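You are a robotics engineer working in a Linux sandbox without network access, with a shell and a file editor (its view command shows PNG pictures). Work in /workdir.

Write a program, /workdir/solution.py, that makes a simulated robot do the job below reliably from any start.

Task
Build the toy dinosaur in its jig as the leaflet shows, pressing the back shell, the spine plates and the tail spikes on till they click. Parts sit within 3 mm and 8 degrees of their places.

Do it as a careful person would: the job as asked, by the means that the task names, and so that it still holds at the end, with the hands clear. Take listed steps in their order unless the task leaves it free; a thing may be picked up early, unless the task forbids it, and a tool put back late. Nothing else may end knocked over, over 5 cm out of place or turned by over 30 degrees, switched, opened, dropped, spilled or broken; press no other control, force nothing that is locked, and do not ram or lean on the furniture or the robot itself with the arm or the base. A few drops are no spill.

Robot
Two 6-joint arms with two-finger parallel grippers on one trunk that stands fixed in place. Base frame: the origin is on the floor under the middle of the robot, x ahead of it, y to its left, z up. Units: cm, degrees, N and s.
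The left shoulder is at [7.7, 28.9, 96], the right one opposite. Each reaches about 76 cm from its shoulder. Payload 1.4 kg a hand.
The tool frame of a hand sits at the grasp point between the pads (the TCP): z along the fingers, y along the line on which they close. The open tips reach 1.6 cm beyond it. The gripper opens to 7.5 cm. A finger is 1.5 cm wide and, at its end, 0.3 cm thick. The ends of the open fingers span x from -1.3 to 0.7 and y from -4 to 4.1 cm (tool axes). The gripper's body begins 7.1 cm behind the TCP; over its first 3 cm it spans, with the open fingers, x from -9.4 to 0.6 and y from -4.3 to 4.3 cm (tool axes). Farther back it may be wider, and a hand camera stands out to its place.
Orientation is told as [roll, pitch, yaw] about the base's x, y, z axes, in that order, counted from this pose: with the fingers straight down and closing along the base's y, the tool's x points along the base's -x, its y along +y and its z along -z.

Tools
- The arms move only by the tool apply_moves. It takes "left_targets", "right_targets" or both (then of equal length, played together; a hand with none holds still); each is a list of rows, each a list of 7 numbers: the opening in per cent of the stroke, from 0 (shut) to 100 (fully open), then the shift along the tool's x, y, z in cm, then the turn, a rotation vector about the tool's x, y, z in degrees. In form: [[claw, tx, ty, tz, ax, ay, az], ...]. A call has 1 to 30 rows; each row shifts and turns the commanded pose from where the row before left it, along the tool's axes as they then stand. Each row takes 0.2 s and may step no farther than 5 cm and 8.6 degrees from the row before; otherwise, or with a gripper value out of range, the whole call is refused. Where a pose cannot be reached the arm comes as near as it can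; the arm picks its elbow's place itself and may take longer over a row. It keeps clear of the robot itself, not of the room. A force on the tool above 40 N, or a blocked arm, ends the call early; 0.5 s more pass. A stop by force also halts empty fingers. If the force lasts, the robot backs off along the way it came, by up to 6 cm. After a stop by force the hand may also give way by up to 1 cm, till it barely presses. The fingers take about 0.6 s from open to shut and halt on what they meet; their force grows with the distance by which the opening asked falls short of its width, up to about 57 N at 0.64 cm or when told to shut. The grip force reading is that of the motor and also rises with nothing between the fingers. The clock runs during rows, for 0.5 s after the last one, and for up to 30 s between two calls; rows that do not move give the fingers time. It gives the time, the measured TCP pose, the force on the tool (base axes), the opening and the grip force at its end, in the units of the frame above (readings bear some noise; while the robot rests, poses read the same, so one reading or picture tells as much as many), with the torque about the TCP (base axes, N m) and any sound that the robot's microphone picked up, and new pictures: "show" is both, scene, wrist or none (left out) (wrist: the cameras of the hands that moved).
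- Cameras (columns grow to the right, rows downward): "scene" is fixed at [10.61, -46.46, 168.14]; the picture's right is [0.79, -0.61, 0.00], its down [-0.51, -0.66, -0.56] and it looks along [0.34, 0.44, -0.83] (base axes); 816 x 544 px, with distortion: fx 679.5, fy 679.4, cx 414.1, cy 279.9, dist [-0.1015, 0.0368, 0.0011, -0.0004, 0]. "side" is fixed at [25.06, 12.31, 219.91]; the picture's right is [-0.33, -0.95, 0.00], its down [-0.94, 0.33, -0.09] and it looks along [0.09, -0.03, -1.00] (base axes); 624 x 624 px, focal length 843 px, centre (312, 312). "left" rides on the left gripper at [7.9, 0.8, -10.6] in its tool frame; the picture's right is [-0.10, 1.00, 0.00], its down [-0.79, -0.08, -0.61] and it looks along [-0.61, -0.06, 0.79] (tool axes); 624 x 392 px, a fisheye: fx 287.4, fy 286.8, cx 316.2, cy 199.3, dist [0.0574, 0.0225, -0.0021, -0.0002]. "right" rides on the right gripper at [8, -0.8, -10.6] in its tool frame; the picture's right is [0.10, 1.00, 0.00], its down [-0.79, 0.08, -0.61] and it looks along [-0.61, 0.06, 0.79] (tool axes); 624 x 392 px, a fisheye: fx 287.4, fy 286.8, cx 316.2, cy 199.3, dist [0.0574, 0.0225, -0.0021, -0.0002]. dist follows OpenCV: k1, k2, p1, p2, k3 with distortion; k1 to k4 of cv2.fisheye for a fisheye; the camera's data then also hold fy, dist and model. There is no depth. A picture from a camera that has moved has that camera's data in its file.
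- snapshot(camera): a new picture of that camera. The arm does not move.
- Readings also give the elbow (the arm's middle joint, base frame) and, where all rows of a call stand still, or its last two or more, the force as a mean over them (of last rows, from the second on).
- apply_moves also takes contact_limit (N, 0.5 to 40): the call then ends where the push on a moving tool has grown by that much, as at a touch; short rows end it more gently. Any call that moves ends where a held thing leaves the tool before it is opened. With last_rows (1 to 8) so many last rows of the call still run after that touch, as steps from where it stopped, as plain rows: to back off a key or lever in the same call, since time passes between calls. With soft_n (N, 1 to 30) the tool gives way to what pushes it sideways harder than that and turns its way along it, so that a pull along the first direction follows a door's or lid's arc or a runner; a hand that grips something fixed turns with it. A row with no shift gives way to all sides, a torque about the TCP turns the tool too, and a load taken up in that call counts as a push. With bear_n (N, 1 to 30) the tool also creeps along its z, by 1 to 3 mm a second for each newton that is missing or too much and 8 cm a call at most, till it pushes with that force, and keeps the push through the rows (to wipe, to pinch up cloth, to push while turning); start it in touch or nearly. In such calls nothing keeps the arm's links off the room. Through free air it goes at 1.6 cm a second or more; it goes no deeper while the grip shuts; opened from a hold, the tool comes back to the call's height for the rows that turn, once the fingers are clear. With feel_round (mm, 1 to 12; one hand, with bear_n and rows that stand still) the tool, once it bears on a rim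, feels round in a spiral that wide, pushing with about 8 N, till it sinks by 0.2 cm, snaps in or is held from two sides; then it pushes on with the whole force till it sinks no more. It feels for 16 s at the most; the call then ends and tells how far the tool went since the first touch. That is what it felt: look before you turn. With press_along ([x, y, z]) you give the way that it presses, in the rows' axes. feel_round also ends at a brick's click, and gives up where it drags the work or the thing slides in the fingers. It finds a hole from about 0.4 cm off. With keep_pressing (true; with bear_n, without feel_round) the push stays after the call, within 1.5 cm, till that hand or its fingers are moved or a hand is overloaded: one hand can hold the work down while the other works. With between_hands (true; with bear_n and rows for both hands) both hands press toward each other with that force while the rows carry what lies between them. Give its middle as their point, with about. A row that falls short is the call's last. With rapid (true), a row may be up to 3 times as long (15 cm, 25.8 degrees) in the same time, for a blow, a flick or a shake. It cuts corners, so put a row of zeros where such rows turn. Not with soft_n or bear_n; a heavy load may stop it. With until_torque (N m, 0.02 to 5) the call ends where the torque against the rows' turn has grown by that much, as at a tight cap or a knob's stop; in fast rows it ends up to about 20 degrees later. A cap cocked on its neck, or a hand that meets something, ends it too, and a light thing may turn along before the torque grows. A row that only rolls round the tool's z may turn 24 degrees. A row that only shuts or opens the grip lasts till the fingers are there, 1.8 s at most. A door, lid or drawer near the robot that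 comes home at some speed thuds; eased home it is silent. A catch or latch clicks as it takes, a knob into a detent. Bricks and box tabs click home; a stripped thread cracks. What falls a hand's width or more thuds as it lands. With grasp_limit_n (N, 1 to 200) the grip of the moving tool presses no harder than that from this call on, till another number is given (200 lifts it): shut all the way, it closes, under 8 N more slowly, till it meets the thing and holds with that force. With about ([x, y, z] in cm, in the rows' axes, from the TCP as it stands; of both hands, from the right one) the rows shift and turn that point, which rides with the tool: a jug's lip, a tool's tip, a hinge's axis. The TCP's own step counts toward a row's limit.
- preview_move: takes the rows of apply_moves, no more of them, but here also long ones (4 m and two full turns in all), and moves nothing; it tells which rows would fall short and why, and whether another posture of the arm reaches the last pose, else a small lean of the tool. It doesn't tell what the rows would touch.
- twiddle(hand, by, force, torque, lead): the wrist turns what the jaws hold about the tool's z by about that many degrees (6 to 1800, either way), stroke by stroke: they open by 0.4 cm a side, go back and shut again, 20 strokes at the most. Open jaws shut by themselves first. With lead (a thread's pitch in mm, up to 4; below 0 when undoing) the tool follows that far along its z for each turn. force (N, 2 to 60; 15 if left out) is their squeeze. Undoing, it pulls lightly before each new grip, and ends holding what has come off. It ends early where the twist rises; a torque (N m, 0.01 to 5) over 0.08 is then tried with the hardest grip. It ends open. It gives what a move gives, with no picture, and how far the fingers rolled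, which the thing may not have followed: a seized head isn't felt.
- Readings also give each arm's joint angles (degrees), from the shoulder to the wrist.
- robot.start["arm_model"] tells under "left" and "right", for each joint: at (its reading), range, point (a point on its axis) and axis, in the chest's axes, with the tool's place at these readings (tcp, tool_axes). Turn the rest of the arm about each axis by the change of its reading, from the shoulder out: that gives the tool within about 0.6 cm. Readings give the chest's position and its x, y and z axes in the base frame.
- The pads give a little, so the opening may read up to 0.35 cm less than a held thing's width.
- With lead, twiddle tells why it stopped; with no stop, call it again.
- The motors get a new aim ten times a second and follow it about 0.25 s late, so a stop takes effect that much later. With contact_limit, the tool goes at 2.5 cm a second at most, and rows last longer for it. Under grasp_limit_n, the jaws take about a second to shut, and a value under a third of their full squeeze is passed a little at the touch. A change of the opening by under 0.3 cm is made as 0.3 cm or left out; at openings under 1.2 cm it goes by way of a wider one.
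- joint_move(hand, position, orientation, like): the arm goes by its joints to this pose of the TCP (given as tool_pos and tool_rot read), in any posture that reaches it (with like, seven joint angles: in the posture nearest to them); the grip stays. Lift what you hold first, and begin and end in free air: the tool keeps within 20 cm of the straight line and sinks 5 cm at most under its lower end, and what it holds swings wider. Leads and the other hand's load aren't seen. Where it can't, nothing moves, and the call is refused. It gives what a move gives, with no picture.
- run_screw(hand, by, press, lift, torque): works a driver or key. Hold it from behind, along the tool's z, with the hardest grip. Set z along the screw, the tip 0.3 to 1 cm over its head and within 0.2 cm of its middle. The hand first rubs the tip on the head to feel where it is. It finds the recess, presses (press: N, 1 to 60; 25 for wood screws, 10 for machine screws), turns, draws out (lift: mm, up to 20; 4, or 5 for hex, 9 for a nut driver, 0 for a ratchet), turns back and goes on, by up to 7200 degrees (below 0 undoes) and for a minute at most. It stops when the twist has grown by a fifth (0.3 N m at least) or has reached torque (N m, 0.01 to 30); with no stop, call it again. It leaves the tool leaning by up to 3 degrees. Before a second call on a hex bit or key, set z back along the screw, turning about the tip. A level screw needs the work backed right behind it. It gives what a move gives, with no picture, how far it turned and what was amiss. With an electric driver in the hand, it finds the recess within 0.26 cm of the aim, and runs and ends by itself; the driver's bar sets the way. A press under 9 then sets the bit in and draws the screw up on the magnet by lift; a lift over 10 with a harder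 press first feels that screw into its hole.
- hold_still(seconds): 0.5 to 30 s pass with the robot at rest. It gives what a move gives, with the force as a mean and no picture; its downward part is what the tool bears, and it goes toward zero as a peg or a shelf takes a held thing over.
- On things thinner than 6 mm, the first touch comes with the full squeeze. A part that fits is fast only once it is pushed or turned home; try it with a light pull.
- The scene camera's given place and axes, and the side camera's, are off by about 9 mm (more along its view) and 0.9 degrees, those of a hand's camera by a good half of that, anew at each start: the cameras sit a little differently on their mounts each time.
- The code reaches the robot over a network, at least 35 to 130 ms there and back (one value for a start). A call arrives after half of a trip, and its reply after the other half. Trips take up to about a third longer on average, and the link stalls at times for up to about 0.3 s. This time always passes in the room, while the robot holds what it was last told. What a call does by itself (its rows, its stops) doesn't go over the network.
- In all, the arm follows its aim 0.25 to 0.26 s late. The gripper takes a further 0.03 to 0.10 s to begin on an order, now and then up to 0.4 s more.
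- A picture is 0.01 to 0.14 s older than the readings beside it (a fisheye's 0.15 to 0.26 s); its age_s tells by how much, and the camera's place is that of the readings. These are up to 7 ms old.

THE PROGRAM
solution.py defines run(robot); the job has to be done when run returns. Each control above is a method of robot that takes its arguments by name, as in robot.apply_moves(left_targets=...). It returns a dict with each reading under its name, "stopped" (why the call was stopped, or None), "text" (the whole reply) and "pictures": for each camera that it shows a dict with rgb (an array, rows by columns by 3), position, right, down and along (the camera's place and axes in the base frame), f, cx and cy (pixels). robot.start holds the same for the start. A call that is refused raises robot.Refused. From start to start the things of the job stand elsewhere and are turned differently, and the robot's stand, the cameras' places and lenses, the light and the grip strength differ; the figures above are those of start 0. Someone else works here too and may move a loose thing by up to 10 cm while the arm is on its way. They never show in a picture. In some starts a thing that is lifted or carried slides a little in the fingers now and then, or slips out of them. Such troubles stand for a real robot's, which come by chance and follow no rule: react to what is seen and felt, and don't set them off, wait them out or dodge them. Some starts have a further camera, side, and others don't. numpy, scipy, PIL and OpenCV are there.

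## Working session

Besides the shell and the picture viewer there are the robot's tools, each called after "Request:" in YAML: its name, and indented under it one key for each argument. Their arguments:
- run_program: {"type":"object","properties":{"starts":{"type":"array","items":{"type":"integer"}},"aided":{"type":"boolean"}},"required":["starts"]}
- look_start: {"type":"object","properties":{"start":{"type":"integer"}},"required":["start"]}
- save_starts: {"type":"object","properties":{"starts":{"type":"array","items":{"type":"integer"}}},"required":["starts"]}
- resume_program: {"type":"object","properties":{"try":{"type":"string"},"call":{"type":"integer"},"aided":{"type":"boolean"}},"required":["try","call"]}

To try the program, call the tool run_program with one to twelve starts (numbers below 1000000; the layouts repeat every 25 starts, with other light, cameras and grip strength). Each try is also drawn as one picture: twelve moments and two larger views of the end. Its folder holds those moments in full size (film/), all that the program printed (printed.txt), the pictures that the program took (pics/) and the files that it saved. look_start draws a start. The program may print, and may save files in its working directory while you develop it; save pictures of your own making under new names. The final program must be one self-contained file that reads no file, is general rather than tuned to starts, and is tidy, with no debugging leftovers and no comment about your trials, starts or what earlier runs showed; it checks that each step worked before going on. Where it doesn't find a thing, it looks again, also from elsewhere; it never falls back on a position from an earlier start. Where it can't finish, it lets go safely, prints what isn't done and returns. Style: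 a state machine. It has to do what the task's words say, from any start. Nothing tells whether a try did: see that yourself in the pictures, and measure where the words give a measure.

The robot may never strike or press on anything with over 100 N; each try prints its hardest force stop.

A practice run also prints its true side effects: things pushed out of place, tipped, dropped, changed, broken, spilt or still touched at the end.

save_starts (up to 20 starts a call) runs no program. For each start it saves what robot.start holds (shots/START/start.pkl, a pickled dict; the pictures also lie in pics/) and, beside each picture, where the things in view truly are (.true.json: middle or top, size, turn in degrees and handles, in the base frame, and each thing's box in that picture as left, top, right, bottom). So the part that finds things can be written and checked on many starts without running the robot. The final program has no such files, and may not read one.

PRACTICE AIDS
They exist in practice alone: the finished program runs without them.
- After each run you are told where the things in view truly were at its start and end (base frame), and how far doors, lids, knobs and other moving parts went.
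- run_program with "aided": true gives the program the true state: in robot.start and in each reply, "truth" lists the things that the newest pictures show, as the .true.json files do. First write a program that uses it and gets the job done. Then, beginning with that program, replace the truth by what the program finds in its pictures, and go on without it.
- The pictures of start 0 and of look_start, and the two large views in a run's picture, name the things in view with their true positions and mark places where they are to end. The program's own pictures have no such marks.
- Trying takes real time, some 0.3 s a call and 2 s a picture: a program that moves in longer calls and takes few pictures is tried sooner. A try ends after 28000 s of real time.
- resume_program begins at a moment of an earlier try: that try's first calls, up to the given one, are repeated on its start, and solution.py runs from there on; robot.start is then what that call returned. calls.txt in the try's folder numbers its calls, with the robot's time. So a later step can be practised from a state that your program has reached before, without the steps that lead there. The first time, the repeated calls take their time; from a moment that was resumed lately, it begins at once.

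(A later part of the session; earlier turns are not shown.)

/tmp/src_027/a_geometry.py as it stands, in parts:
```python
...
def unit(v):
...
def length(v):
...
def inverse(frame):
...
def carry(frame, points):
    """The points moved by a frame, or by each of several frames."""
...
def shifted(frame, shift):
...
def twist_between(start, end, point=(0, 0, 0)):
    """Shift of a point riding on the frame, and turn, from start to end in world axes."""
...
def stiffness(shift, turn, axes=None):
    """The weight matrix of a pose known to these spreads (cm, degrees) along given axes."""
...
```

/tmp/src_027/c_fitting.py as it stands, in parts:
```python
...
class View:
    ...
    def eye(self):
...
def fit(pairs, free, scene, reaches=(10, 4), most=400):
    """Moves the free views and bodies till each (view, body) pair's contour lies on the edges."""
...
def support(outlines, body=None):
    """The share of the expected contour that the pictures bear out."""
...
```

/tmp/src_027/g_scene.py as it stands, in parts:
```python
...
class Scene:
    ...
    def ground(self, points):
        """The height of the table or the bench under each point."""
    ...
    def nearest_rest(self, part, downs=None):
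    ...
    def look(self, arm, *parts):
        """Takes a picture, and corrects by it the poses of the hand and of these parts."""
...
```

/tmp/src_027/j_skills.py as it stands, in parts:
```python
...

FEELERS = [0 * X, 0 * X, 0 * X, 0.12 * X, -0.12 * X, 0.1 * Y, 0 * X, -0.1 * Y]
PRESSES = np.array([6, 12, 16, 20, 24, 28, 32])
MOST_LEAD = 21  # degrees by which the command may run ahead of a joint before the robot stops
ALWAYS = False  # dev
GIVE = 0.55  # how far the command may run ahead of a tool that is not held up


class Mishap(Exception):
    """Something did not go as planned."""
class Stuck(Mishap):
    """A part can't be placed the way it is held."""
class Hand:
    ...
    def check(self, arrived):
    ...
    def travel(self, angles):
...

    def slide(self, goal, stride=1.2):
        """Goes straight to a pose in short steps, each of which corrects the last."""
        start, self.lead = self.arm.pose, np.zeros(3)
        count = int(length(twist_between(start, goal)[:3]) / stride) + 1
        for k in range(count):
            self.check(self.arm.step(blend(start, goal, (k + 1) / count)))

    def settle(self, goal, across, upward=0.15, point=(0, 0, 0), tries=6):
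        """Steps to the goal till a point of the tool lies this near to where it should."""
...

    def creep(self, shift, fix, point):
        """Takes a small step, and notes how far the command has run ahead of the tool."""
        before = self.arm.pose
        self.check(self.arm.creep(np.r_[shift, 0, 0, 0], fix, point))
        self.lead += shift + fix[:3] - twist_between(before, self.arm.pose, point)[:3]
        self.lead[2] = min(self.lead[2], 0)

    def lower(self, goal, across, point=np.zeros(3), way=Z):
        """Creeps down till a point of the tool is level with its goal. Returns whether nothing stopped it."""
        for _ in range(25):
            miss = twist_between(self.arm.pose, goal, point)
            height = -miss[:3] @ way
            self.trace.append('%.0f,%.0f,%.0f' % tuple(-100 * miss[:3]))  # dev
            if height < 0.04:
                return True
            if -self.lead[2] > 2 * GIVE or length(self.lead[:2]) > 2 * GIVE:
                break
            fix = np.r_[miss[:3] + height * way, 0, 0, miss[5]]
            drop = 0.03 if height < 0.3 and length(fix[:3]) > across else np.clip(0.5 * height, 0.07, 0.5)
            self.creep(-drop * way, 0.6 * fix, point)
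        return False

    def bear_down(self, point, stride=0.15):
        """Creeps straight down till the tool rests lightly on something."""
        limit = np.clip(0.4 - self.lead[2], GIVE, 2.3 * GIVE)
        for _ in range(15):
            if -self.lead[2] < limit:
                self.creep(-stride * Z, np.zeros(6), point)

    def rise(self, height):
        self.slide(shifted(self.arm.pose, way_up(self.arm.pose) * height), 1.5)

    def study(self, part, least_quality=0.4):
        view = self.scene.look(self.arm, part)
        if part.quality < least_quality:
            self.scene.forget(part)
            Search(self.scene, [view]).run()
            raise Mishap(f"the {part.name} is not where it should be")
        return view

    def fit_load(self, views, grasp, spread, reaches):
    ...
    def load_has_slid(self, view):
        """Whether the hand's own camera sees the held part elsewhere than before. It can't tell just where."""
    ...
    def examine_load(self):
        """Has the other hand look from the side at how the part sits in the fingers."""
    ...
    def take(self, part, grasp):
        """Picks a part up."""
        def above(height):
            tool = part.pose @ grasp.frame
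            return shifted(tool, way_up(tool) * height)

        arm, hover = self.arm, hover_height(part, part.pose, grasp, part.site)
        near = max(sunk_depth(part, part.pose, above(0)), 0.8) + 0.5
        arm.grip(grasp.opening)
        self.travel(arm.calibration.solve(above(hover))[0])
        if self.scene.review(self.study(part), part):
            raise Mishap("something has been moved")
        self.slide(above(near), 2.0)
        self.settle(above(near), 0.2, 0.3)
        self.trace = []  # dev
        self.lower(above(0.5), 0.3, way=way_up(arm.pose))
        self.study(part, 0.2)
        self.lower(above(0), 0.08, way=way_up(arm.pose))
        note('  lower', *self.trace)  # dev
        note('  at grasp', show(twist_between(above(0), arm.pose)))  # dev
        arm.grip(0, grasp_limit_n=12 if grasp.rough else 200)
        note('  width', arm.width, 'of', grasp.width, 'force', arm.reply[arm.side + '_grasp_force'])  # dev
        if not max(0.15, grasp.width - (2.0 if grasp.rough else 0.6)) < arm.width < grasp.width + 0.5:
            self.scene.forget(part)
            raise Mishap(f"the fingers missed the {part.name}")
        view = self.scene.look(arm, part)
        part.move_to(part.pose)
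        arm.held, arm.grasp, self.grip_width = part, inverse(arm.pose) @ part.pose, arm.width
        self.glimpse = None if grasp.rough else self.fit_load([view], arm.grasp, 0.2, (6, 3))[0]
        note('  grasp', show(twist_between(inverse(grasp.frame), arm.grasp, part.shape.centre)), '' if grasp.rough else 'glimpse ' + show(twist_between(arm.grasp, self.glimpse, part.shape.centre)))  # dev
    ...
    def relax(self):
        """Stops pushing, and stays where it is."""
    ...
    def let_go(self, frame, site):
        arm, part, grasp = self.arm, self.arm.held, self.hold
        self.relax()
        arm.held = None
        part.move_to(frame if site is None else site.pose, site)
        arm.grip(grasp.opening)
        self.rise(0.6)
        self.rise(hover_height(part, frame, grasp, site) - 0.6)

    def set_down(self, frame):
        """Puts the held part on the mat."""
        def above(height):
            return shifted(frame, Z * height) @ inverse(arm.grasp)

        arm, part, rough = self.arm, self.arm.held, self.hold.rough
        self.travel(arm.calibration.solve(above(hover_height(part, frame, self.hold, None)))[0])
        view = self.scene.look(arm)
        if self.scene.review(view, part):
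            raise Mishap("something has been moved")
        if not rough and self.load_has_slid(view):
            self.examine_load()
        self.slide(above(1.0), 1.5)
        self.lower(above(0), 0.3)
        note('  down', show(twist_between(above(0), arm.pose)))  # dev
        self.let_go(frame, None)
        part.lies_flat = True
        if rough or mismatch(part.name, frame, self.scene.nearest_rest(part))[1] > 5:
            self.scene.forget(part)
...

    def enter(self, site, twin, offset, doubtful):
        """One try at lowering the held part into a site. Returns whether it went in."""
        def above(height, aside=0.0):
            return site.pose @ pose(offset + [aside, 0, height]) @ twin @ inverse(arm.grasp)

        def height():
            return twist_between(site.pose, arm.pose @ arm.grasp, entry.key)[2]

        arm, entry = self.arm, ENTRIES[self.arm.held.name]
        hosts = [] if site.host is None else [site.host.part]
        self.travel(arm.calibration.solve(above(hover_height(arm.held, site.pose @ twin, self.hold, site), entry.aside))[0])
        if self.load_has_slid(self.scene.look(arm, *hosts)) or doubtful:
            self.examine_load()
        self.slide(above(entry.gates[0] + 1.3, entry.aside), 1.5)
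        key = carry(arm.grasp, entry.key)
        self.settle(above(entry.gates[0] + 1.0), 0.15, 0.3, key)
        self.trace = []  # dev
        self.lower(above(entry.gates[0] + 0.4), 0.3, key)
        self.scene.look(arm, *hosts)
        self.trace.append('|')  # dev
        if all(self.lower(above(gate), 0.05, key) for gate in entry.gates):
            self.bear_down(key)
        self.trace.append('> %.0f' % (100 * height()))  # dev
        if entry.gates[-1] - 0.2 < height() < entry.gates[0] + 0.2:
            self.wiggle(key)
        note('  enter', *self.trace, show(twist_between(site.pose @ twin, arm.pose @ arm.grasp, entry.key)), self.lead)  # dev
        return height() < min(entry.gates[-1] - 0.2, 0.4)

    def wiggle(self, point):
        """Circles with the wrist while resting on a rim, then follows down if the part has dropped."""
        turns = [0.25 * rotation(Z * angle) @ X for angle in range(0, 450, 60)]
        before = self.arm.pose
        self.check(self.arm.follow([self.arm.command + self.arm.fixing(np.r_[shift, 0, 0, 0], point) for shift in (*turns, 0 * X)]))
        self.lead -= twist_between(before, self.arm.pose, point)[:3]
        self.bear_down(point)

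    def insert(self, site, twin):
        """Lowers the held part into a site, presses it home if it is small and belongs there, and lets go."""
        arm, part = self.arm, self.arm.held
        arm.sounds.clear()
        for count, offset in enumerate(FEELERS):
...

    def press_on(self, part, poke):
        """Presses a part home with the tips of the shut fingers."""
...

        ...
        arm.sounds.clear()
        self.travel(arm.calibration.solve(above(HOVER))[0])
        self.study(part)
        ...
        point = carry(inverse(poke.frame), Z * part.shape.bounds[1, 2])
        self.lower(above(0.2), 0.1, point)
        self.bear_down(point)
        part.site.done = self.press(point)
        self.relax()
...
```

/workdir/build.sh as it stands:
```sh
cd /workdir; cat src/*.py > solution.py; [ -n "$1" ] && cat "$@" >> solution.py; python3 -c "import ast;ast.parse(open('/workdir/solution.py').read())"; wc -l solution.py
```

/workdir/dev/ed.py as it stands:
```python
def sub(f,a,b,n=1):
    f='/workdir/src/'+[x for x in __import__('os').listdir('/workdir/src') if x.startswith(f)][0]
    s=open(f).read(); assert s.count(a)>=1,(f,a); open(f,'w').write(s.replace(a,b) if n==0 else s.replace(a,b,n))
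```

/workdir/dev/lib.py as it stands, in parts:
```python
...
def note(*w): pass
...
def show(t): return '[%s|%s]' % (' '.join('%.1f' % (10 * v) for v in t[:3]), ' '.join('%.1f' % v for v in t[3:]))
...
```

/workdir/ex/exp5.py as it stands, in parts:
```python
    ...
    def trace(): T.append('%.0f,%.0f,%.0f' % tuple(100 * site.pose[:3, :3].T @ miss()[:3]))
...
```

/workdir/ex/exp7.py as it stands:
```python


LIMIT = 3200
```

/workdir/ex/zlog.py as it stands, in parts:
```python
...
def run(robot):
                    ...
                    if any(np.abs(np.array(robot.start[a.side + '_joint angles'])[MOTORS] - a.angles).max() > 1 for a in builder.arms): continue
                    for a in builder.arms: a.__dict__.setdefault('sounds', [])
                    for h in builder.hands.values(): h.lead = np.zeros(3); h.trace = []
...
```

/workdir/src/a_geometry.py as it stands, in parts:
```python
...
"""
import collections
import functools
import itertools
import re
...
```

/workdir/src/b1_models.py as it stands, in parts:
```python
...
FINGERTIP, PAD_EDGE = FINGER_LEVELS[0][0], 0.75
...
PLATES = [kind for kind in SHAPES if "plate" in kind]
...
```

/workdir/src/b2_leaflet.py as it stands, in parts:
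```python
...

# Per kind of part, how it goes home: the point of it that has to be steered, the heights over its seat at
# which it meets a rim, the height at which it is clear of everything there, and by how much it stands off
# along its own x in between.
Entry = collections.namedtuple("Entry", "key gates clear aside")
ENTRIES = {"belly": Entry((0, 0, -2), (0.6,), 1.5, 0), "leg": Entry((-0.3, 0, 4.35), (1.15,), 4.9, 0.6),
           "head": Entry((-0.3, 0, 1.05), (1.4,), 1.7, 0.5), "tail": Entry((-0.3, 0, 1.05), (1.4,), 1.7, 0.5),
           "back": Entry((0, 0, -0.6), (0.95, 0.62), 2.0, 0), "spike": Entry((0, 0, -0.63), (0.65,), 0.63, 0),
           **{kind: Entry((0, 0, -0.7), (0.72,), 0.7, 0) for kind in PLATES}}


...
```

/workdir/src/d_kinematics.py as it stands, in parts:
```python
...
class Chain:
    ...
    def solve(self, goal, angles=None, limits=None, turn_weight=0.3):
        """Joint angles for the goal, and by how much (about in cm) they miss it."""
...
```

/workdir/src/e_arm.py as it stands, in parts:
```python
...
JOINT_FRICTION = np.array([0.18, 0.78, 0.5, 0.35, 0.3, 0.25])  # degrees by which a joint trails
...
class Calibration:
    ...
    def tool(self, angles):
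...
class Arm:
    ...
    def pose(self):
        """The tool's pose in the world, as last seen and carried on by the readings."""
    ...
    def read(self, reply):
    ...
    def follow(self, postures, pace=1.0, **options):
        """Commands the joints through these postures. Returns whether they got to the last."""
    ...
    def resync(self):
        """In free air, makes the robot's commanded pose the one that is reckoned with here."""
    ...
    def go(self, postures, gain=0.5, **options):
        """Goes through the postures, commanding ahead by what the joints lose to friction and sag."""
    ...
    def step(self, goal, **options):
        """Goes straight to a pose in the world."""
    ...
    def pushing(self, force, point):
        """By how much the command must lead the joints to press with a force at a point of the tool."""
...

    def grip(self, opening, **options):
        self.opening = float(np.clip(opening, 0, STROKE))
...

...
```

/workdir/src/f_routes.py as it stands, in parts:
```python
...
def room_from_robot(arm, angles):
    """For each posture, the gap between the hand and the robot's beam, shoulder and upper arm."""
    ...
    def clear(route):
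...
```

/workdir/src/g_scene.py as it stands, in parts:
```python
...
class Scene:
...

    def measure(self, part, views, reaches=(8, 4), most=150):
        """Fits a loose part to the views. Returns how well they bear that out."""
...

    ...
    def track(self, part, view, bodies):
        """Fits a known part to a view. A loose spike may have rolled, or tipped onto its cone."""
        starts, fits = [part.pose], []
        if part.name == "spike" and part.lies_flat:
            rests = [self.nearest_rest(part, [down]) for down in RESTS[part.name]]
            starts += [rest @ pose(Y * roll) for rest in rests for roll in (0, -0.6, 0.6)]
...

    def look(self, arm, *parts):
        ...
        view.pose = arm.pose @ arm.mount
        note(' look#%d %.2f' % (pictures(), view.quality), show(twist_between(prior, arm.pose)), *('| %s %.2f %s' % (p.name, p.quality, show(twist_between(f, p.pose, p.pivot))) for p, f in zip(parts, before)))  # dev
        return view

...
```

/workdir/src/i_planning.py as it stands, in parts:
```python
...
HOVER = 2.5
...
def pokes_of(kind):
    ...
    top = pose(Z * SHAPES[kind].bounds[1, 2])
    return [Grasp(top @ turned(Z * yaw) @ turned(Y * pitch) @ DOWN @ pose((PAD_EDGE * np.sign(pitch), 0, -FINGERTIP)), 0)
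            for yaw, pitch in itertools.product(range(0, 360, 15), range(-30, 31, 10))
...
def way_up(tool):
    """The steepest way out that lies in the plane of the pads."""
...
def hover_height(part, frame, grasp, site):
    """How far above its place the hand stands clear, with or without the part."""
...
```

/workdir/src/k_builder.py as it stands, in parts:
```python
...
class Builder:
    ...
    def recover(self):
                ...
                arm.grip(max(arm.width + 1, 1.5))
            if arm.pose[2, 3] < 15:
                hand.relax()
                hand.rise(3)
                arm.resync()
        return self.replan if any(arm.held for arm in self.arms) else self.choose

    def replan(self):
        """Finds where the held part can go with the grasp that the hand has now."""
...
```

```bash
cd /workdir && python3 - <<'E'
import sys; sys.path.insert(0,'dev')
from ed import sub
sub('i','DOWN @ pose((PAD_EDGE * np.sign(pitch), 0, -FINGERTIP)), 0)','DOWN @ pose(-Z * FINGERTIP), 0)')
# --- entries
sub('b2','''# Per kind of part, how it goes home: the point of it that has to be steered, the heights over its seat at
# which it meets a rim, the height at which it is clear of everything there, and by how much it stands off
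# along its own x in between.
Entry = collections.namedtuple("Entry", "key gates clear aside")
ENTRIES = {"belly": Entry((0, 0, -2), (0.6,), 1.5, 0), "leg": Entry((-0.3, 0, 4.35), (1.15,), 4.9, 0.6),
           "head": Entry((-0.3, 0, 1.05), (1.4,), 1.7, 0.5), "tail": Entry((-0.3, 0, 1.05), (1.4,), 1.7, 0.5),
           "back": Entry((0, 0, -0.6), (0.95, 0.62), 2.0, 0), "spike": Entry((0, 0, -0.63), (0.65,), 0.63, 0),
           **{kind: Entry((0, 0, -0.7), (0.72,), 0.7, 0) for kind in PLATES}}
''','''# Per kind of part, how it goes home: the point of it that has to be steered, the height over its seat at which
# it is clear of everything there, by how much it stands off along its own x below that, the heights at which
# it meets a rim, and the height under which it has surely gone in.
Entry = collections.namedtuple("Entry", "key clear aside gates inside")
ENTRIES = {"belly": Entry((0, 0, -2), 1.5, 0, (0.6,), 0.4),
           "leg": Entry((-0.3, 0, 4.35), 4.9, 0.6, (1.15,), 0.55),
           "head": Entry((-0.3, 0, 1.05), 1.7, 0.5, (1.4,), 0.6),
           "tail": Entry((-0.3, 0, 1.05), 1.7, 0.5, (1.4,), 0.6),
           "back": Entry((0, 0, -0.6), 2.0, 0, (0.95, 0.62), 0.42),
           "spike": Entry((0, 0, -0.63), 0.63, 0, (0.65,), 0.33),
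           **{kind: Entry((0, 0, -0.7), 0.7, 0, (0.72,), 0.36) for kind in PLATES}}
''')
# --- arm
sub('e','''    def grip(self, opening''','''    def swinging(self, shift, point):
        """The turns of the wrist's joints that shift a point of the tool sideways, whatever its height does."""
        jacobian = self.jacobian(point)[[0, 1, 5], 3:] * [[1], [1], [0.2]]
        turns = np.linalg.solve(jacobian.T @ jacobian + 1e-3 * np.eye(3), jacobian.T @ np.r_[shift[:2], 0])
        return np.r_[0, 0, 0, turns]

    def push(self, force, point, turns=0.0):
        """Pushes straight down with a point of the tool, from wherever it has got to, while joints turn."""
        self.drag = np.clip(self.drag + turns / 0.3, -1, 1)
        goal = self.angles + turns + self.sag + self.drag * JOINT_FRICTION + self.pushing(-Z * force, point)
        return self.follow([(self.command + goal) / 2, goal])

    def grip(self, opening''')
s=open('src/j_skills.py').read()
a=s.index('    def creep(self'); b=s.index('    def rise(self')
s=s[:a]+'''    def creep(self, shift, fix, point):
        """Takes a small step down, and notes how far the command has run on without the tool."""
        arm, before = self.arm, self.arm.pose
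        self.check(arm.creep(np.r_[shift, 0, 0, 0], fix, point))
        moved = twist_between(before, arm.pose, point)[:3]
        self.lead += shift + fix[:3] - moved * [1, 1, 2]
        self.lead[2] = min(self.lead[2], 0)
        if self.lead[2] == 0:
            arm.sag = arm.command - arm.angles - arm.drag * JOINT_FRICTION

    def lower(self, goal, across, point=np.zeros(3), way=Z):
        """Creeps down till a point of the tool is level with its goal. Returns whether nothing stopped it."""
        for _ in range(25):
            miss = twist_between(self.arm.pose, goal, point)
            height = -miss[:3] @ way
            self.trace.append('%.0f,%.0f,%.0f' % tuple(-100 * miss[:3]))  # dev
            if height < 0.04:
                return True
            if -self.lead[2] > (STALL if height < 0.35 else 3 * STALL) or length(self.lead[:2]) > 1.1:
                break
            fix = np.r_[miss[:3] + height * way, 0, 0, miss[5]]
            drop = 0.03 if height < 0.3 and length(fix[:3]) > across else np.clip(0.5 * height, 0.07, 0.5)
            self.creep(-drop * way, 0.6 * fix, point)
        return False

    def touch_down(self, point, depth):
        """Creeps straight down till the tool rests on something, or has sunk this far."""
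        start = self.arm.pose
        while -self.lead[2] < STALL and -twist_between(start, self.arm.pose, point)[2] < depth:
            self.creep(-0.12 * Z, np.zeros(6), point)

    def bear_down(self, force, point, depth=1.0):
        """Follows a light push down till the tool sinks no more, or has sunk this far."""
        start = self.arm.pose
        for _ in range(5):
            before = self.arm.pose
            self.check(self.arm.push(force, point))
            if twist_between(before, self.arm.pose, point)[2] > -0.06 or -twist_between(start, self.arm.pose, point)[2] > depth:
                return

    def rubbing_axes(self, point):
        """The level directions in which the wrist can drag a point of the tool: forward only, and to both sides."""
        across = unit(self.arm.pose[:3, 1] * [1, 1, 0])
        ahead = np.cross(across, Z)
        return np.array([ahead * np.copysign(1, self.arm.jacobian(point)[2] @ self.arm.swinging(ahead, point)), across])

    def feel(self, point):
        """Rubs a point of the tool forward in a zigzag over a rim, till it drops."""
        arm, start, axes = self.arm, self.arm.pose, self.rubbing_axes(point)
        moved, lag = np.zeros(3), 0.12
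        for k in range(1, 9):
            goal = np.array([0.055 * k, 0.11 * (-1) ** k]) @ axes
            way = unit((goal - moved) * [1, 1, 0])
            self.check(arm.push(LIGHT_PUSH, point, arm.swinging(goal - moved + lag * way, point)))
            moved = twist_between(start, arm.pose, point)[:3]
            self.trace.append('f%.0f,%.0f,%.0f(%.0f)' % (*(100 * axes @ moved), 100 * moved[2], 100 * lag))  # dev
            if moved[2] < -0.22:
                break
            lag = np.clip(lag + 0.6 * (goal - moved) @ way, 0, 0.6)

'''+s[b:]
a=s.index('    def enter(self'); b=s.index('    def press_on(')
s=s[:a]+'''    def enter(self, site, twin, offset, doubtful):
        """One try at lowering the held part into a site. Returns whether it went in."""
        def above(height, aside=0.0):
            return shifted(site.pose @ pose((aside, 0, height)), shift) @ twin @ inverse(arm.grasp)

        def off_seat():
            return twist_between(site.pose @ twin, arm.pose @ arm.grasp, entry.key)

        arm, entry, shift = self.arm, ENTRIES[self.arm.held.name], np.zeros(3)
        hosts = [] if site.host is None else [site.host.part]
        self.approach(above(hover_height(arm.held, site.pose @ twin, self.hold, site), entry.aside))
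        if self.load_has_slid(self.look(*hosts)) or doubtful:
            self.examine_load()
        key = carry(arm.grasp, entry.key)
        shift = offset @ self.rubbing_axes(key)
        self.slide(above(entry.gates[0] + 1.3, entry.aside), 1.5)
        self.settle(above(entry.gates[0] + 1.0), 0.15, 0.3, key)
        self.lower(above(entry.gates[0] + 0.4), 0.3, key)
        self.look(*hosts)
        self.trace = []  # dev
        if all(self.lower(above(gate), 0.05, key) for gate in entry.gates):
            self.touch_down(key, 0.35)
        self.trace = self.trace[-2:] + ['>', show(off_seat()), '%.0f' % (100 * self.lead[2])]  # dev
        if off_seat()[2] > entry.gates[0] + 0.3:
            note('  enter', *self.trace, 'HIGH')  # dev
            return False
        self.bear_down(LIGHT_PUSH, key, off_seat()[2])
        self.trace.append('b%.0f' % (100 * off_seat()[2]))  # dev
        for _ in entry.gates:
            if off_seat()[2] > entry.inside - 0.05:
                self.feel(key)
                self.bear_down(LIGHT_PUSH, key, off_seat()[2])
        self.trace.append('b%.0f' % (100 * off_seat()[2]))  # dev
        if 0.15 < off_seat()[2] < entry.gates[-1] - 0.1:
            self.bear_down(2 * LIGHT_PUSH, key, off_seat()[2])
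        note('  enter', *self.trace, show(off_seat()), arm.reply[arm.side + '_wrist_force'][2])  # dev
        self.relax()
        self.look()
        note('  seat', show(off_seat()), 'axes', self.rubbing_axes(key)[0].round(1))  # dev
        return -0.3 < off_seat()[2] < entry.inside and length(off_seat()[:2]) < 0.55

    def insert(self, site, twin):
        """Lowers the held part into a site, presses it home if the grasp allows that, and lets go."""
        arm, part = self.arm, self.arm.held
        arm.sounds.clear()
        for count, offset in enumerate(FEELERS * (1 if ENTRIES[part.name].gates[0] < 0.9 else 0.5)):
            if self.enter(site, twin, offset, count % 3 == (0 if part.name == "spike" else 2)):
                break
            self.relax()
            self.rise(1.5)
        else:
            raise Stuck(f"the {part.name} does not go in")
        home = site.kind == part.name
        if home and site.snaps:
            home = self.grip_width < 1.5 and self.press(carry(arm.grasp, ENTRIES[part.name].key))
        self.let_go(site.pose @ twin, site)
        site.done = home
        self.study(part)

    def press(self, point):
        """Presses down harder and harder till something snaps home, and eases off. Returns whether it holds."""
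        arm, resting, start, before = self.arm, self.arm.command, self.arm.angles, self.arm.pose
        commands = resting + np.outer(PRESSES, arm.pushing(-Z, point))
        force = 0
        for force, command in zip(PRESSES[room_from_robot(arm, commands) > -0.3], commands):
            if not arm.follow([command] * 2):
                force = 0
                break
            if arm.sounds[-1:] == ["snap"] or length(twist_between(before, arm.pose, point)[:3]) > 0.7 + 0.04 * force:
                break
        note('  press', force, show(twist_between(before, arm.pose, point)), arm.reply[arm.side + '_wrist_force'], arm.sounds)  # dev
        for share in (0.65, 0.35, 0.12, 0) if force else ():
            self.check(arm.follow([resting + arm.angles - start + arm.pushing(-Z * force * share, point)]))
        return arm.sounds[-1:] == ["snap"]

'''+s[b:]
open('src/j_skills.py','w').write(s)
sub('j','''FEELERS = [0 * X, 0 * X, 0 * X, 0.12 * X, -0.12 * X, 0.1 * Y, 0 * X, -0.1 * Y]
PRESSES = np.array([6, 12, 16, 20, 24, 28, 32])
MOST_LEAD = 21  # degrees by which the command may run ahead of a joint before the robot stops
ALWAYS = False  # dev
GIVE = 0.55  # how far the command may run ahead of a tool that is not held up
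''','''# Where the tries at a site begin, ahead and across of where it is seen.
FEELERS = np.array([(-0.08, 0), (-0.28, 0), (-0.12, 0), (-0.15, 0.16), (-0.15, -0.16), (-0.4, 0), (0.1, 0)])
LIGHT_PUSH = 2.5
PRESSES = np.array([7, 13, 17, 20, 23, 26, 29, 32])
STALL = 0.33  # how far the command may run on without a tool that is not held up
''')
sub('j','''    def slide(self, goal''','''    def approach(self, goal):
        angles, miss = self.arm.calibration.solve(goal)
        if miss > 0.1 or room_from_robot(self.arm, angles[None])[0] < 0:
            raise Stuck("the place is out of reach")
        self.travel(angles)

    def slide(self, goal''')
sub('j','''    def study(self, part, least_quality=0.4):
        view = self.scene.look(self.arm, part)
''','''    def look(self, *parts):
        view = self.scene.look(self.arm, *parts)
        if view.quality < 0.25:
            raise Mishap("the camera can't make out where it is")
        return view

    def study(self, part, least_quality=0.4):
        view = self.look(part)
''')
sub('j','self.travel(arm.calibration.solve(above(hover))[0])','self.approach(above(hover))')
sub('j','self.travel(arm.calibration.solve(above(hover_height(part, frame, self.hold, None)))[0])','self.approach(above(hover_height(part, frame, self.hold, None)))')
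sub('j','self.travel(arm.calibration.solve(above(HOVER))[0])','self.approach(above(HOVER))')
sub('j','''        self.lower(above(0), 0.08, way=way_up(arm.pose))
''','''        if not self.lower(above(0), 0.08, way=way_up(arm.pose)) and length(twist_between(above(0), arm.pose)[:3]) > 0.35:
            raise Mishap(f"the fingers don't get round the {part.name}")
''')
sub('j','''        arm.grip(0, grasp_limit_n=12 if grasp.rough else 200)
''','''        self.relax()
        self.check(arm.grip(0, grasp_limit_n=12 if grasp.rough else 200))
''')
sub('j','''        self.lower(above(0.2), 0.1, point)
        self.bear_down(point)
''','''        self.lower(above(0.4), 0.1, point)
        self.touch_down(point, 0.8)
        self.bear_down(LIGHT_PUSH, point, 0.3)
''')
sub('k','''            if arm.pose[2, 3] < 15:
                hand.relax()
                hand.rise(3)
                arm.resync()
''','''            if arm.pose[2, 3] < 15:
                with contextlib.suppress(Mishap):
                    hand.relax()
                    hand.rise(3)
            with contextlib.suppress(self.robot.Refused):
                arm.resync()
''')
sub('a','import collections\n','import collections\nimport contextlib\n')
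E
grep -n "lies_flat" src/*.py | cut -c1-140
```

```text
src/b1_models.py:217:        self.lies_flat = False
src/b1_models.py:227:        self.pose, self.site, self.lies_flat = frame, site, False
src/g_scene.py:102:        part.lies_flat = False
src/g_scene.py:106:                part.prior, part.lies_flat = (rest, stiffness([1, 1, 0.015], [0.4, 0.4, 15])), True
src/g_scene.py:129:        if part.lies_flat:
src/g_scene.py:138:        if part.name == "spike" and part.lies_flat:
src/j_skills.py:247:        part.lies_flat = True
```

```bash
cd /workdir && python3 - <<'E'
import sys; sys.path.insert(0,'dev')
from ed import sub
sub('j','''        self.relax()
        self.check(arm.grip(0, grasp''','''        if self.lead[2] < -STALL / 2:
            self.relax()
        self.check(arm.grip(0, grasp''')
sub('j','(STALL if height < 0.35 else 3 * STALL)','STALL * (1.3 if height < 0.35 else 3)')
sub('j','STALL = 0.33','STALL = 0.35')
sub('j','key, off_seat()[2])','key, off_seat()[2] + 0.35)',0)
sub('j','''        for count, offset in enumerate(FEELERS * (1 if ENTRIES[part.name].gates[0] < 0.9 else 0.5)):
''','''        for count, offset in enumerate(FEELERS if part.name in ("spike", *PLATES) else (FEELERS - FEELERS[0]) * 0.7):
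''')
sub('g','''        part.lies_flat = False
        for rest in self.resting(part):
            twist = twist_between(part.pose, rest, part.pivot)
            if abs(twist[2]) < 0.3 and length(twist[3:]) < 3.5:
                part.prior, part.lies_flat = (rest, stiffness([1, 1, 0.015], [0.4, 0.4, 15])), True
                outlines = fit(pairs, [part], bodies, (5, 3), most)
                break
        return support(outlines)
''','''        part.lies_flat = self.seems_flat(part)
        if part.lies_flat:
            part.prior = (self.nearest_rest(part), stiffness([1, 1, 0.015], [0.4, 0.4, 15]))
            outlines = fit(pairs, [part], bodies, (5, 3), most)
        return support(outlines)
''')
sub('g','''    def measure(self''','''    def seems_flat(self, part):
        """Whether a loose part is near a flat pose; it has to be nearer where it might lean on a step."""
        rest = self.nearest_rest(part)
        skin, twist = carry(rest, part.shape.skin), twist_between(part.pose, rest, part.pivot)
        steps = np.ptp(self.ground(skin[skin[:, 2] < skin[:, 2].min() + 1.2])) > 0
        return abs(twist[2]) < 0.3 and length(twist[3:]) < (3.5 if steps else 9)

    def measure(self''')
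sub('g','''        starts, fits = [part.pose], []
''','''        starts, fits = [part.pose], []
        part.lies_flat = part.site is None and (part.lies_flat or self.seems_flat(part))
''')
sub('g','''        note(' look#%d''','''        belief(self, arm)  # dev
        note(' look#%d''')
E
cat >> ex/zlog.py <<'E'
def belief(scene, arm):
    with open('beliefs.pkl', 'ab') as f:
        pickle.dump((REC.n, arm.side, arm.pose, [(p.name, p.pose, p is arm.held, p.site and p.site.name, bool(p.fixed)) for p in scene.parts]), f)
E
echo "def belief(*a): pass" >> dev/lib.py; cat dev/truth.py | head -40; cat ex/exp6.py; bash build.sh ex/zlog.py ex/exp7.py
```

```text
from ba import *
def things(start):
    seen={}
    for f in glob.glob(f'/workdir/shots/{start}/pics/*.true.json'):
        d=json.load(open(f))
        for t in (d if isinstance(d,list) else d.get('things',d)): seen[(t['name'],tuple(t['centre']))]=t
    return list(seen.values())
KIND={'back shell':'back','belly shell':'belly','dinosaur leg':'leg','dinosaur head':'head','dinosaur tail':'tail','small spine plate':'small plate','medium spine plate':'medium plate','large spine plate':'large plate'}
def jig_of(start):
    T=things(start); P=np.array([t['centre'] for t in T if 'plate' in t['name']])
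    L=[t for t in T if t['name']=='large spine plate']
    if L: return np.array([L[0]['centre'][0]-10.5,L[0]['centre'][1]+30.75,72.8])
    return np.array([P[:,0].max()-10.5,P[:,1].max()-5+30.75,72.8])
if __name__=='__main__':
    for s in range(25):
        T=things(s); j=jig_of(s)
        print(s,j[:2],len(T),' '.join('%s(%.0f,%.0f%s)'%(KIND[t['name']][:2],t['centre'][0]-j[0],t['centre'][1]-j[1],' t%d'%t['tilt'] if t['tilt'] else '') for t in sorted(T,key=lambda t:t['name']) if 'plate' not in t['name']))
PL=[('small plate',0,5),('large plate',0,0),('medium plate',0,-5),('small plate',0,-10),('medium plate',-5.5,5),('small plate',-5.5,0),('small plate',-5.5,-5),('medium plate',-5.5,-10)]
def true_bodies(start,tilted=False):
    j=jig_of(start); out=[]
    for t in things(start):
        k=KIND[t['name']]
        if t['tilt'] and not tilted: continue
        yaw=t['yaw']+dict(leg=90,head=180).get(k,0); S=SHAPES[k]
        b=Body(S,pose(np.array(t['centre'])-j,rotation(Z*yaw))@pose(-S.centre),k); b.tilt=t['tilt']; out.append(b)
    return out
def start_views(start):
    d=pickle.load(open(f'/workdir/shots/{start}/start.pkl','rb')); V=[]
    for side in ('left','right'):
        p=d['pictures'][side]; v=View(p,pose(-jig_of(start))@campose(p),greyworld(p['rgb'])); v.r=d; v.side=side; v.read=campose(p); v.prior=(v.pose.copy(),stiffness(1.5,4)); v.name=f'{start}{side[0]}'; V.append(v)
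    mounts(V); return V
def render(v,bodies,stride=2):
    g=np.stack(np.meshgrid(np.arange(0,624,stride),np.arange(0,392,stride)),-1).astype(float)
    d,p,w=first_hit(bodies+v.blockers,v.eye,v.rays(g.reshape(-1,2)))
    p=p.reshape(g.shape[:2]); p[~v.contains(g)]=-2
    return d.reshape(g.shape[:2]),p,w.reshape(g.shape[:2])


MOST_SETBACKS = 4
LIMIT = 1250
def hack(b, n):
    for s in b.scene.sites:
        if s.kind in PLATES: s.done = True
2489 solution.py
```

Request:
resume_program:
  try: "022_start26"
  call: 564
  aided: true

```text
start 26: the program ran to its end; ended at 591 s after 0 calls; force stops 0; side effects: none; picture: runs/029_start26/film.png
truly, at the start (base frame, cm): belly shell middle [32.0, 42.9, 74.1], turned 83.0 degrees; dinosaur leg middle [25.4, 45.1, 75.6], turned -37.0 degrees; dinosaur leg middle [40.0, 49.5, 74.8], turned -57.0 degrees; dinosaur leg middle [28.0, 22.4, 75.6], turned 172.0 degrees; dinosaur leg middle [54.6, 19.5, 75.6], turned -122.0 degrees; dinosaur head middle [28.9, -22.4, 74.1], turned -100.0 degrees; dinosaur tail middle [24.0, 0.7, 74.1], turned -80.0 degrees; back shell middle [59.6, 40.3, 74.2], turned 48.0 degrees; small spine plate middle [46.0, -21.0, 74.6], turned -90.0 degrees; medium spine plate middle [46.0, -31.0, 74.9], turned -90.0 degrees; large spine plate middle [51.5, -21.0, 75.2], turned -90.0 degrees; medium spine plate middle [46.0, -16.0, 74.9], turned -90.0 degrees; small spine plate middle [51.5, -16.0, 74.6], turned -90.0 degrees; medium spine plate middle [51.5, -26.0, 74.9], turned -90.0 degrees; small spine plate middle [46.0, -26.0, 74.6], turned -90.0 degrees; small spine plate middle [51.5, -31.0, 74.6], turned -90.0 degrees
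truly, at the end (base frame, cm): belly shell middle [41.1, 9.8, 77.3], turned -90.0 degrees; dinosaur leg middle [44.4, 13.0, 76.7], turned -92.0 degrees; dinosaur leg middle [44.4, 6.7, 76.7], turned -90.0 degrees; dinosaur leg middle [37.7, 13.0, 76.6], turned 91.0 degrees; dinosaur leg middle [37.7, 6.6, 76.6], turned 94.0 degrees; dinosaur head middle [41.0, 20.2, 78.4], turned -90.0 degrees; dinosaur tail middle [41.0, -2.8, 78.3], turned -91.0 degrees; back shell middle [41.1, 9.8, 80.2], turned -90.0 degrees; small spine plate middle [46.0, -21.0, 74.6], turned -90.0 degrees; medium spine plate middle [46.0, -31.0, 74.9], turned -90.0 degrees; large spine plate middle [51.5, -21.0, 75.2], turned -90.0 degrees; medium spine plate middle [46.0, -16.0, 74.9], turned -90.0 degrees; small spine plate middle [51.5, -16.0, 74.6], turned -90.0 degrees; medium spine plate middle [51.5, -26.0, 74.9], turned -90.0 degrees; small spine plate middle [46.0, -26.0, 74.6], turned -90.0 degrees; small spine plate middle [51.5, -31.0, 74.6], turned -90.0 degrees
e(self.tip), near, self.chain.usable)
                                                                                       ^^^^^^^^^^^^^^^^^
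AttributeError: 'Chain' object has no attribute 'usable'

calls 564 pics 0 sim 591 cpu 0 wall 0
```

```bash
cd /workdir && python3 - <<'E'
s=open('ex/zlog.py').read()
s=s.replace("for a in builder.arms: a.__dict__.setdefault('sounds', [])","for a in builder.arms: a.__dict__.setdefault('sounds', []); a.chain.__dict__.setdefault('usable', (np.maximum(a.chain.low + 0.5, [-180, -180, 21, -90, 10, -180]), a.chain.high - 0.5))")
open('ex/zlog.py','w').write(s)
E
echo "LIMIT = 1150" > ex/exp9.py; bash build.sh ex/zlog.py ex/exp9.py
```

```text
2487 solution.py
```

Request:
resume_program:
  try: "022_start26"
  call: 564
  aided: true

```text
start 26: the program ran to its end; ended at 903 s after 224 calls; force stops 0; side effects: none; picture: runs/030_start26/film.png
truly, at the start (base frame, cm): belly shell middle [32.0, 42.9, 74.1], turned 83.0 degrees; dinosaur leg middle [25.4, 45.1, 75.6], turned -37.0 degrees; dinosaur leg middle [40.0, 49.5, 74.8], turned -57.0 degrees; dinosaur leg middle [28.0, 22.4, 75.6], turned 172.0 degrees; dinosaur leg middle [54.6, 19.5, 75.6], turned -122.0 degrees; dinosaur head middle [28.9, -22.4, 74.1], turned -100.0 degrees; dinosaur tail middle [24.0, 0.7, 74.1], turned -80.0 degrees; back shell middle [59.6, 40.3, 74.2], turned 48.0 degrees; small spine plate middle [46.0, -21.0, 74.6], turned -90.0 degrees; medium spine plate middle [46.0, -31.0, 74.9], turned -90.0 degrees; large spine plate middle [51.5, -21.0, 75.2], turned -90.0 degrees; medium spine plate middle [46.0, -16.0, 74.9], turned -90.0 degrees; small spine plate middle [51.5, -16.0, 74.6], turned -90.0 degrees; medium spine plate middle [51.5, -26.0, 74.9], turned -90.0 degrees; small spine plate middle [46.0, -26.0, 74.6], turned -90.0 degrees; small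 spine plate middle [51.5, -31.0, 74.6], turned -90.0 degrees
truly, at the end (base frame, cm): belly shell middle [41.1, 9.8, 77.3], turned -90.0 degrees; dinosaur leg middle [44.4, 13.0, 76.7], turned -92.0 degrees; dinosaur leg middle [44.4, 6.7, 76.7], turned -90.0 degrees; dinosaur leg middle [37.7, 13.0, 76.6], turned 91.0 degrees; dinosaur leg middle [37.7, 6.6, 76.6], turned 94.0 degrees; dinosaur head middle [41.0, 20.2, 78.4], turned -90.0 degrees; dinosaur tail middle [41.0, -2.8, 78.3], turned -91.0 degrees; back shell middle [41.1, 9.8, 80.2], turned -90.0 degrees; small spine plate middle [46.0, -21.0, 74.6], turned -90.0 degrees; medium spine plate middle [46.0, -31.0, 74.9], turned -90.0 degrees; large spine plate middle [51.5, -21.0, 75.2], turned -90.0 degrees; medium spine plate middle [46.0, -16.0, 74.9], turned -90.0 degrees; small spine plate middle [51.5, -16.0, 74.6], turned -90.0 degrees; medium spine plate middle [51.5, -26.0, 74.9], turned -90.0 degrees; small spine plate middle [46.0, -26.0, 74.6], turned -90.0 degrees; small spine plate middle [51.5, -31.0, 74.6], turned -90.0 degrees
Not done: tail spike, tail spike, tail spike, tail spike
calls 788 pics 35 sim 903 cpu 33 wall 435
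```

```bash
cd /workdir && cut -c1-210 runs/030_start26/log.txt | head -70
```

```text
564 591s STATE choose cpu 0
564 591s PLAN tail spike right cost 9.6 from [ 14.8 -37.6   0.6] to None [ 10.  -13.    0.6]  [[0.0, 1.0, 0.0], [0.92, 0.0, 0.38], [-1.32, 0.0, 0.27]]
564 591s STATE fetch cpu 4
568 605s  look#568 0.88 [-0.6 -0.8 0.9|-0.1 0.2 -0.1] | spike 0.63 [0.5 -0.2 -0.1|0.0 0.0 0.2]
575 610s  look#575 0.87 [-0.1 0.1 0.0|0.0 0.1 -0.0] | spike 0.68 [-0.1 0.0 0.0|-0.1 -0.1 0.6]
576 611s   lower -8,-4,91 8,-1,68 -0,8,29 -12,10,9 -14,8,-18 -14,10,32 -26,6,-5
576 611s   at grasp [-2.6 0.6 -0.5|-0.2 0.5 -0.1]
577 612s   width 1.06 of 1.2 force 51.9
578 613s  look#578 0.87 [-0.3 0.1 -0.1|0.0 0.1 -0.0] | spike 0.60 [2.3 -1.0 0.0|-0.1 -0.3 1.2]
578 613s   grasp [-3.8 0.0 -1.0|-0.3 -0.1 -1.2] glimpse [0.2 -0.0 -0.4|-0.0 -2.8 0.1]
581 616s STATE deliver cpu 4
583 621s  look#583 0.47 [1.4 -4.2 -0.1|0.1 0.4 -0.0]
583 621s   held 0.74 [-0.2 0.0 0.5|0.1 -1.1 0.3] w 1.06
593 629s   down [0.3 0.5 0.4|-0.6 -0.8 0.1]
600 634s  look#600 0.53 [-0.4 -2.4 -0.7|-0.1 0.3 -0.0] | spike 0.69 [-1.0 -0.0 0.0|0.0 0.0 -1.9]
600 634s STATE choose cpu 5
600 634s PLAN tail spike left cost 4.4 from [  9.9 -12.    0.6] to tail spike [0. 0. 0.]  [[0.0, -1.0, 0.0], [0.79, 0.0, -0.61], [-1.13, 0.0, 3.07]]
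600 634s STATE fetch cpu 7
604 650s  look#604 0.57 [0.1 -0.7 0.1|-0.1 -0.1 0.0] | spike 0.72 [-0.7 3.3 -0.1|-0.3 0.0 -0.0]
611 656s  look#611 0.50 [0.3 -0.6 0.6|-0.1 -0.1 -0.0] | spike 0.44 [0.3 0.2 0.0|0.3 -0.0 -0.5]
615 660s   lower 4,-1,148 -9,5,86 -10,6,36 9,-3,23 4,-4,4 2,-11,57 -9,-8,18 -7,-6,12 -4,-4,11 -13,0,-3
615 660s   at grasp [-1.3 0.0 -0.3|-0.3 -0.4 0.0]
616 661s   width 0.0 of 1.2 force 40.1
616 661s MISHAP the fingers missed the spike
616 661s STATE recover cpu 8
623 667s STATE choose cpu 8
623 667s STATE search cpu 8
627 680s  look#627 0.76 [-0.0 0.1 0.0|-0.2 -0.1 0.0]
627 680s found [] missing ['spike']
630 685s  look#630 0.80 [-0.6 1.0 -0.7|0.0 -0.0 0.0]
630 685s found [('spike', array([ 10.9, -12.7,   0.6]), np.float64(0.76))] missing []
630 685s STATE choose cpu 9
630 685s PLAN tail spike left cost 4.8 from [ 10.9 -12.7   0.6] to tail spike [0. 0. 0.]  [[0.0, -1.0, 0.0], [0.79, 0.0, -0.61], [-1.13, 0.0, 3.07]]
630 685s STATE fetch cpu 11
634 701s  look#634 0.57 [-0.2 -1.0 -0.0|-0.1 0.0 0.1] | spike 0.69 [-0.0 -0.1 0.0|0.1 -0.0 -1.7]
641 706s  look#641 0.52 [-0.2 0.2 0.2|0.0 -0.0 0.1] | spike 0.54 [0.1 0.7 -0.2|-0.1 0.0 1.7]
643 708s   lower 3,5,124 16,-3,76 -9,8,20 -22,11,9 -14,8,-2 -10,1,53 8,-10,10 4,-7,1
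643 708s   at grasp [0.4 -0.7 0.1|0.1 0.8 -0.3]
644 710s   width 0.0 of 1.2 force 40.4
644 710s MISHAP the fingers missed the spike
644 710s STATE recover cpu 12
650 716s STATE choose cpu 12
650 716s STATE search cpu 12
654 728s  look#654 0.75 [-0.2 -0.1 -0.8|-0.1 0.1 -0.1]
654 728s found [] missing ['spike']
657 734s  look#657 0.74 [0.2 0.8 -0.2|0.1 -0.1 0.1]
657 734s found [('spike', array([ 11.9, -14.1,   0.6]), np.float64(0.72))] missing []
657 734s STATE choose cpu 13
657 734s PLAN tail spike right cost 4.5 from [ 11.9 -14.1   0.6] to tail spike [0. 0. 0.]  [[0.0, -1.0, 0.0], [0.79, 0.0, -0.61], [-1.13, 0.0, 3.07]]
657 734s STATE fetch cpu 15
660 744s  look#660 0.71 [0.7 -0.3 1.3|0.2 -0.0 -0.1] | spike 0.60 [0.5 -0.5 0.0|0.0 -0.0 -1.5]
668 750s  look#668 0.65 [-0.1 -0.1 -0.1|-0.0 0.1 0.0] | spike 0.00 [0.0 0.0 0.0|0.0 0.0 0.0]
668 750s MISHAP the spike is not where it should be
668 750s STATE recover cpu 15
674 754s STATE choose cpu 15
674 754s STATE search cpu 15
677 760s  look#677 0.79 [-0.6 0.0 -0.7|-0.1 0.1 0.0]
677 760s found [] missing ['spike']
680 764s  look#680 0.83 [0.1 1.0 0.2|0.1 -0.2 -0.0]
680 764s found [('spike', array([ 11.9, -14.1,   0.6]), np.float64(0.78))] missing []
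680 764s STATE choose cpu 16
680 764s PLAN tail spike right cost 4.6 from [ 11.9 -14.1   0.6] to tail spike [0. 0. 0.]  [[0.0, -1.0, 0.0], [0.87, 0.0, -0.5], [-1.24, 0.0, 4.15]]
680 764s STATE fetch cpu 19
683 772s  look#683 0.65 [0.3 0.5 1.3|0.1 -0.1 -0.0] | spike 0.70 [-0.0 -0.0 -0.1|-0.0 -0.1 -0.4]
689 777s  look#689 0.44 [0.0 0.0 0.0|0.0 0.0 0.0] | spike 0.00 [0.0 0.0 0.0|0.0 0.0 0.0]
689 777s MISHAP the spike is not where it should be
689 777s STATE recover cpu 19
695 782s STATE choose cpu 19
695 782s STATE search cpu 19
698 787s  look#698 0.78 [-0.5 -0.1 -1.0|-0.1 0.1 -0.1]
```

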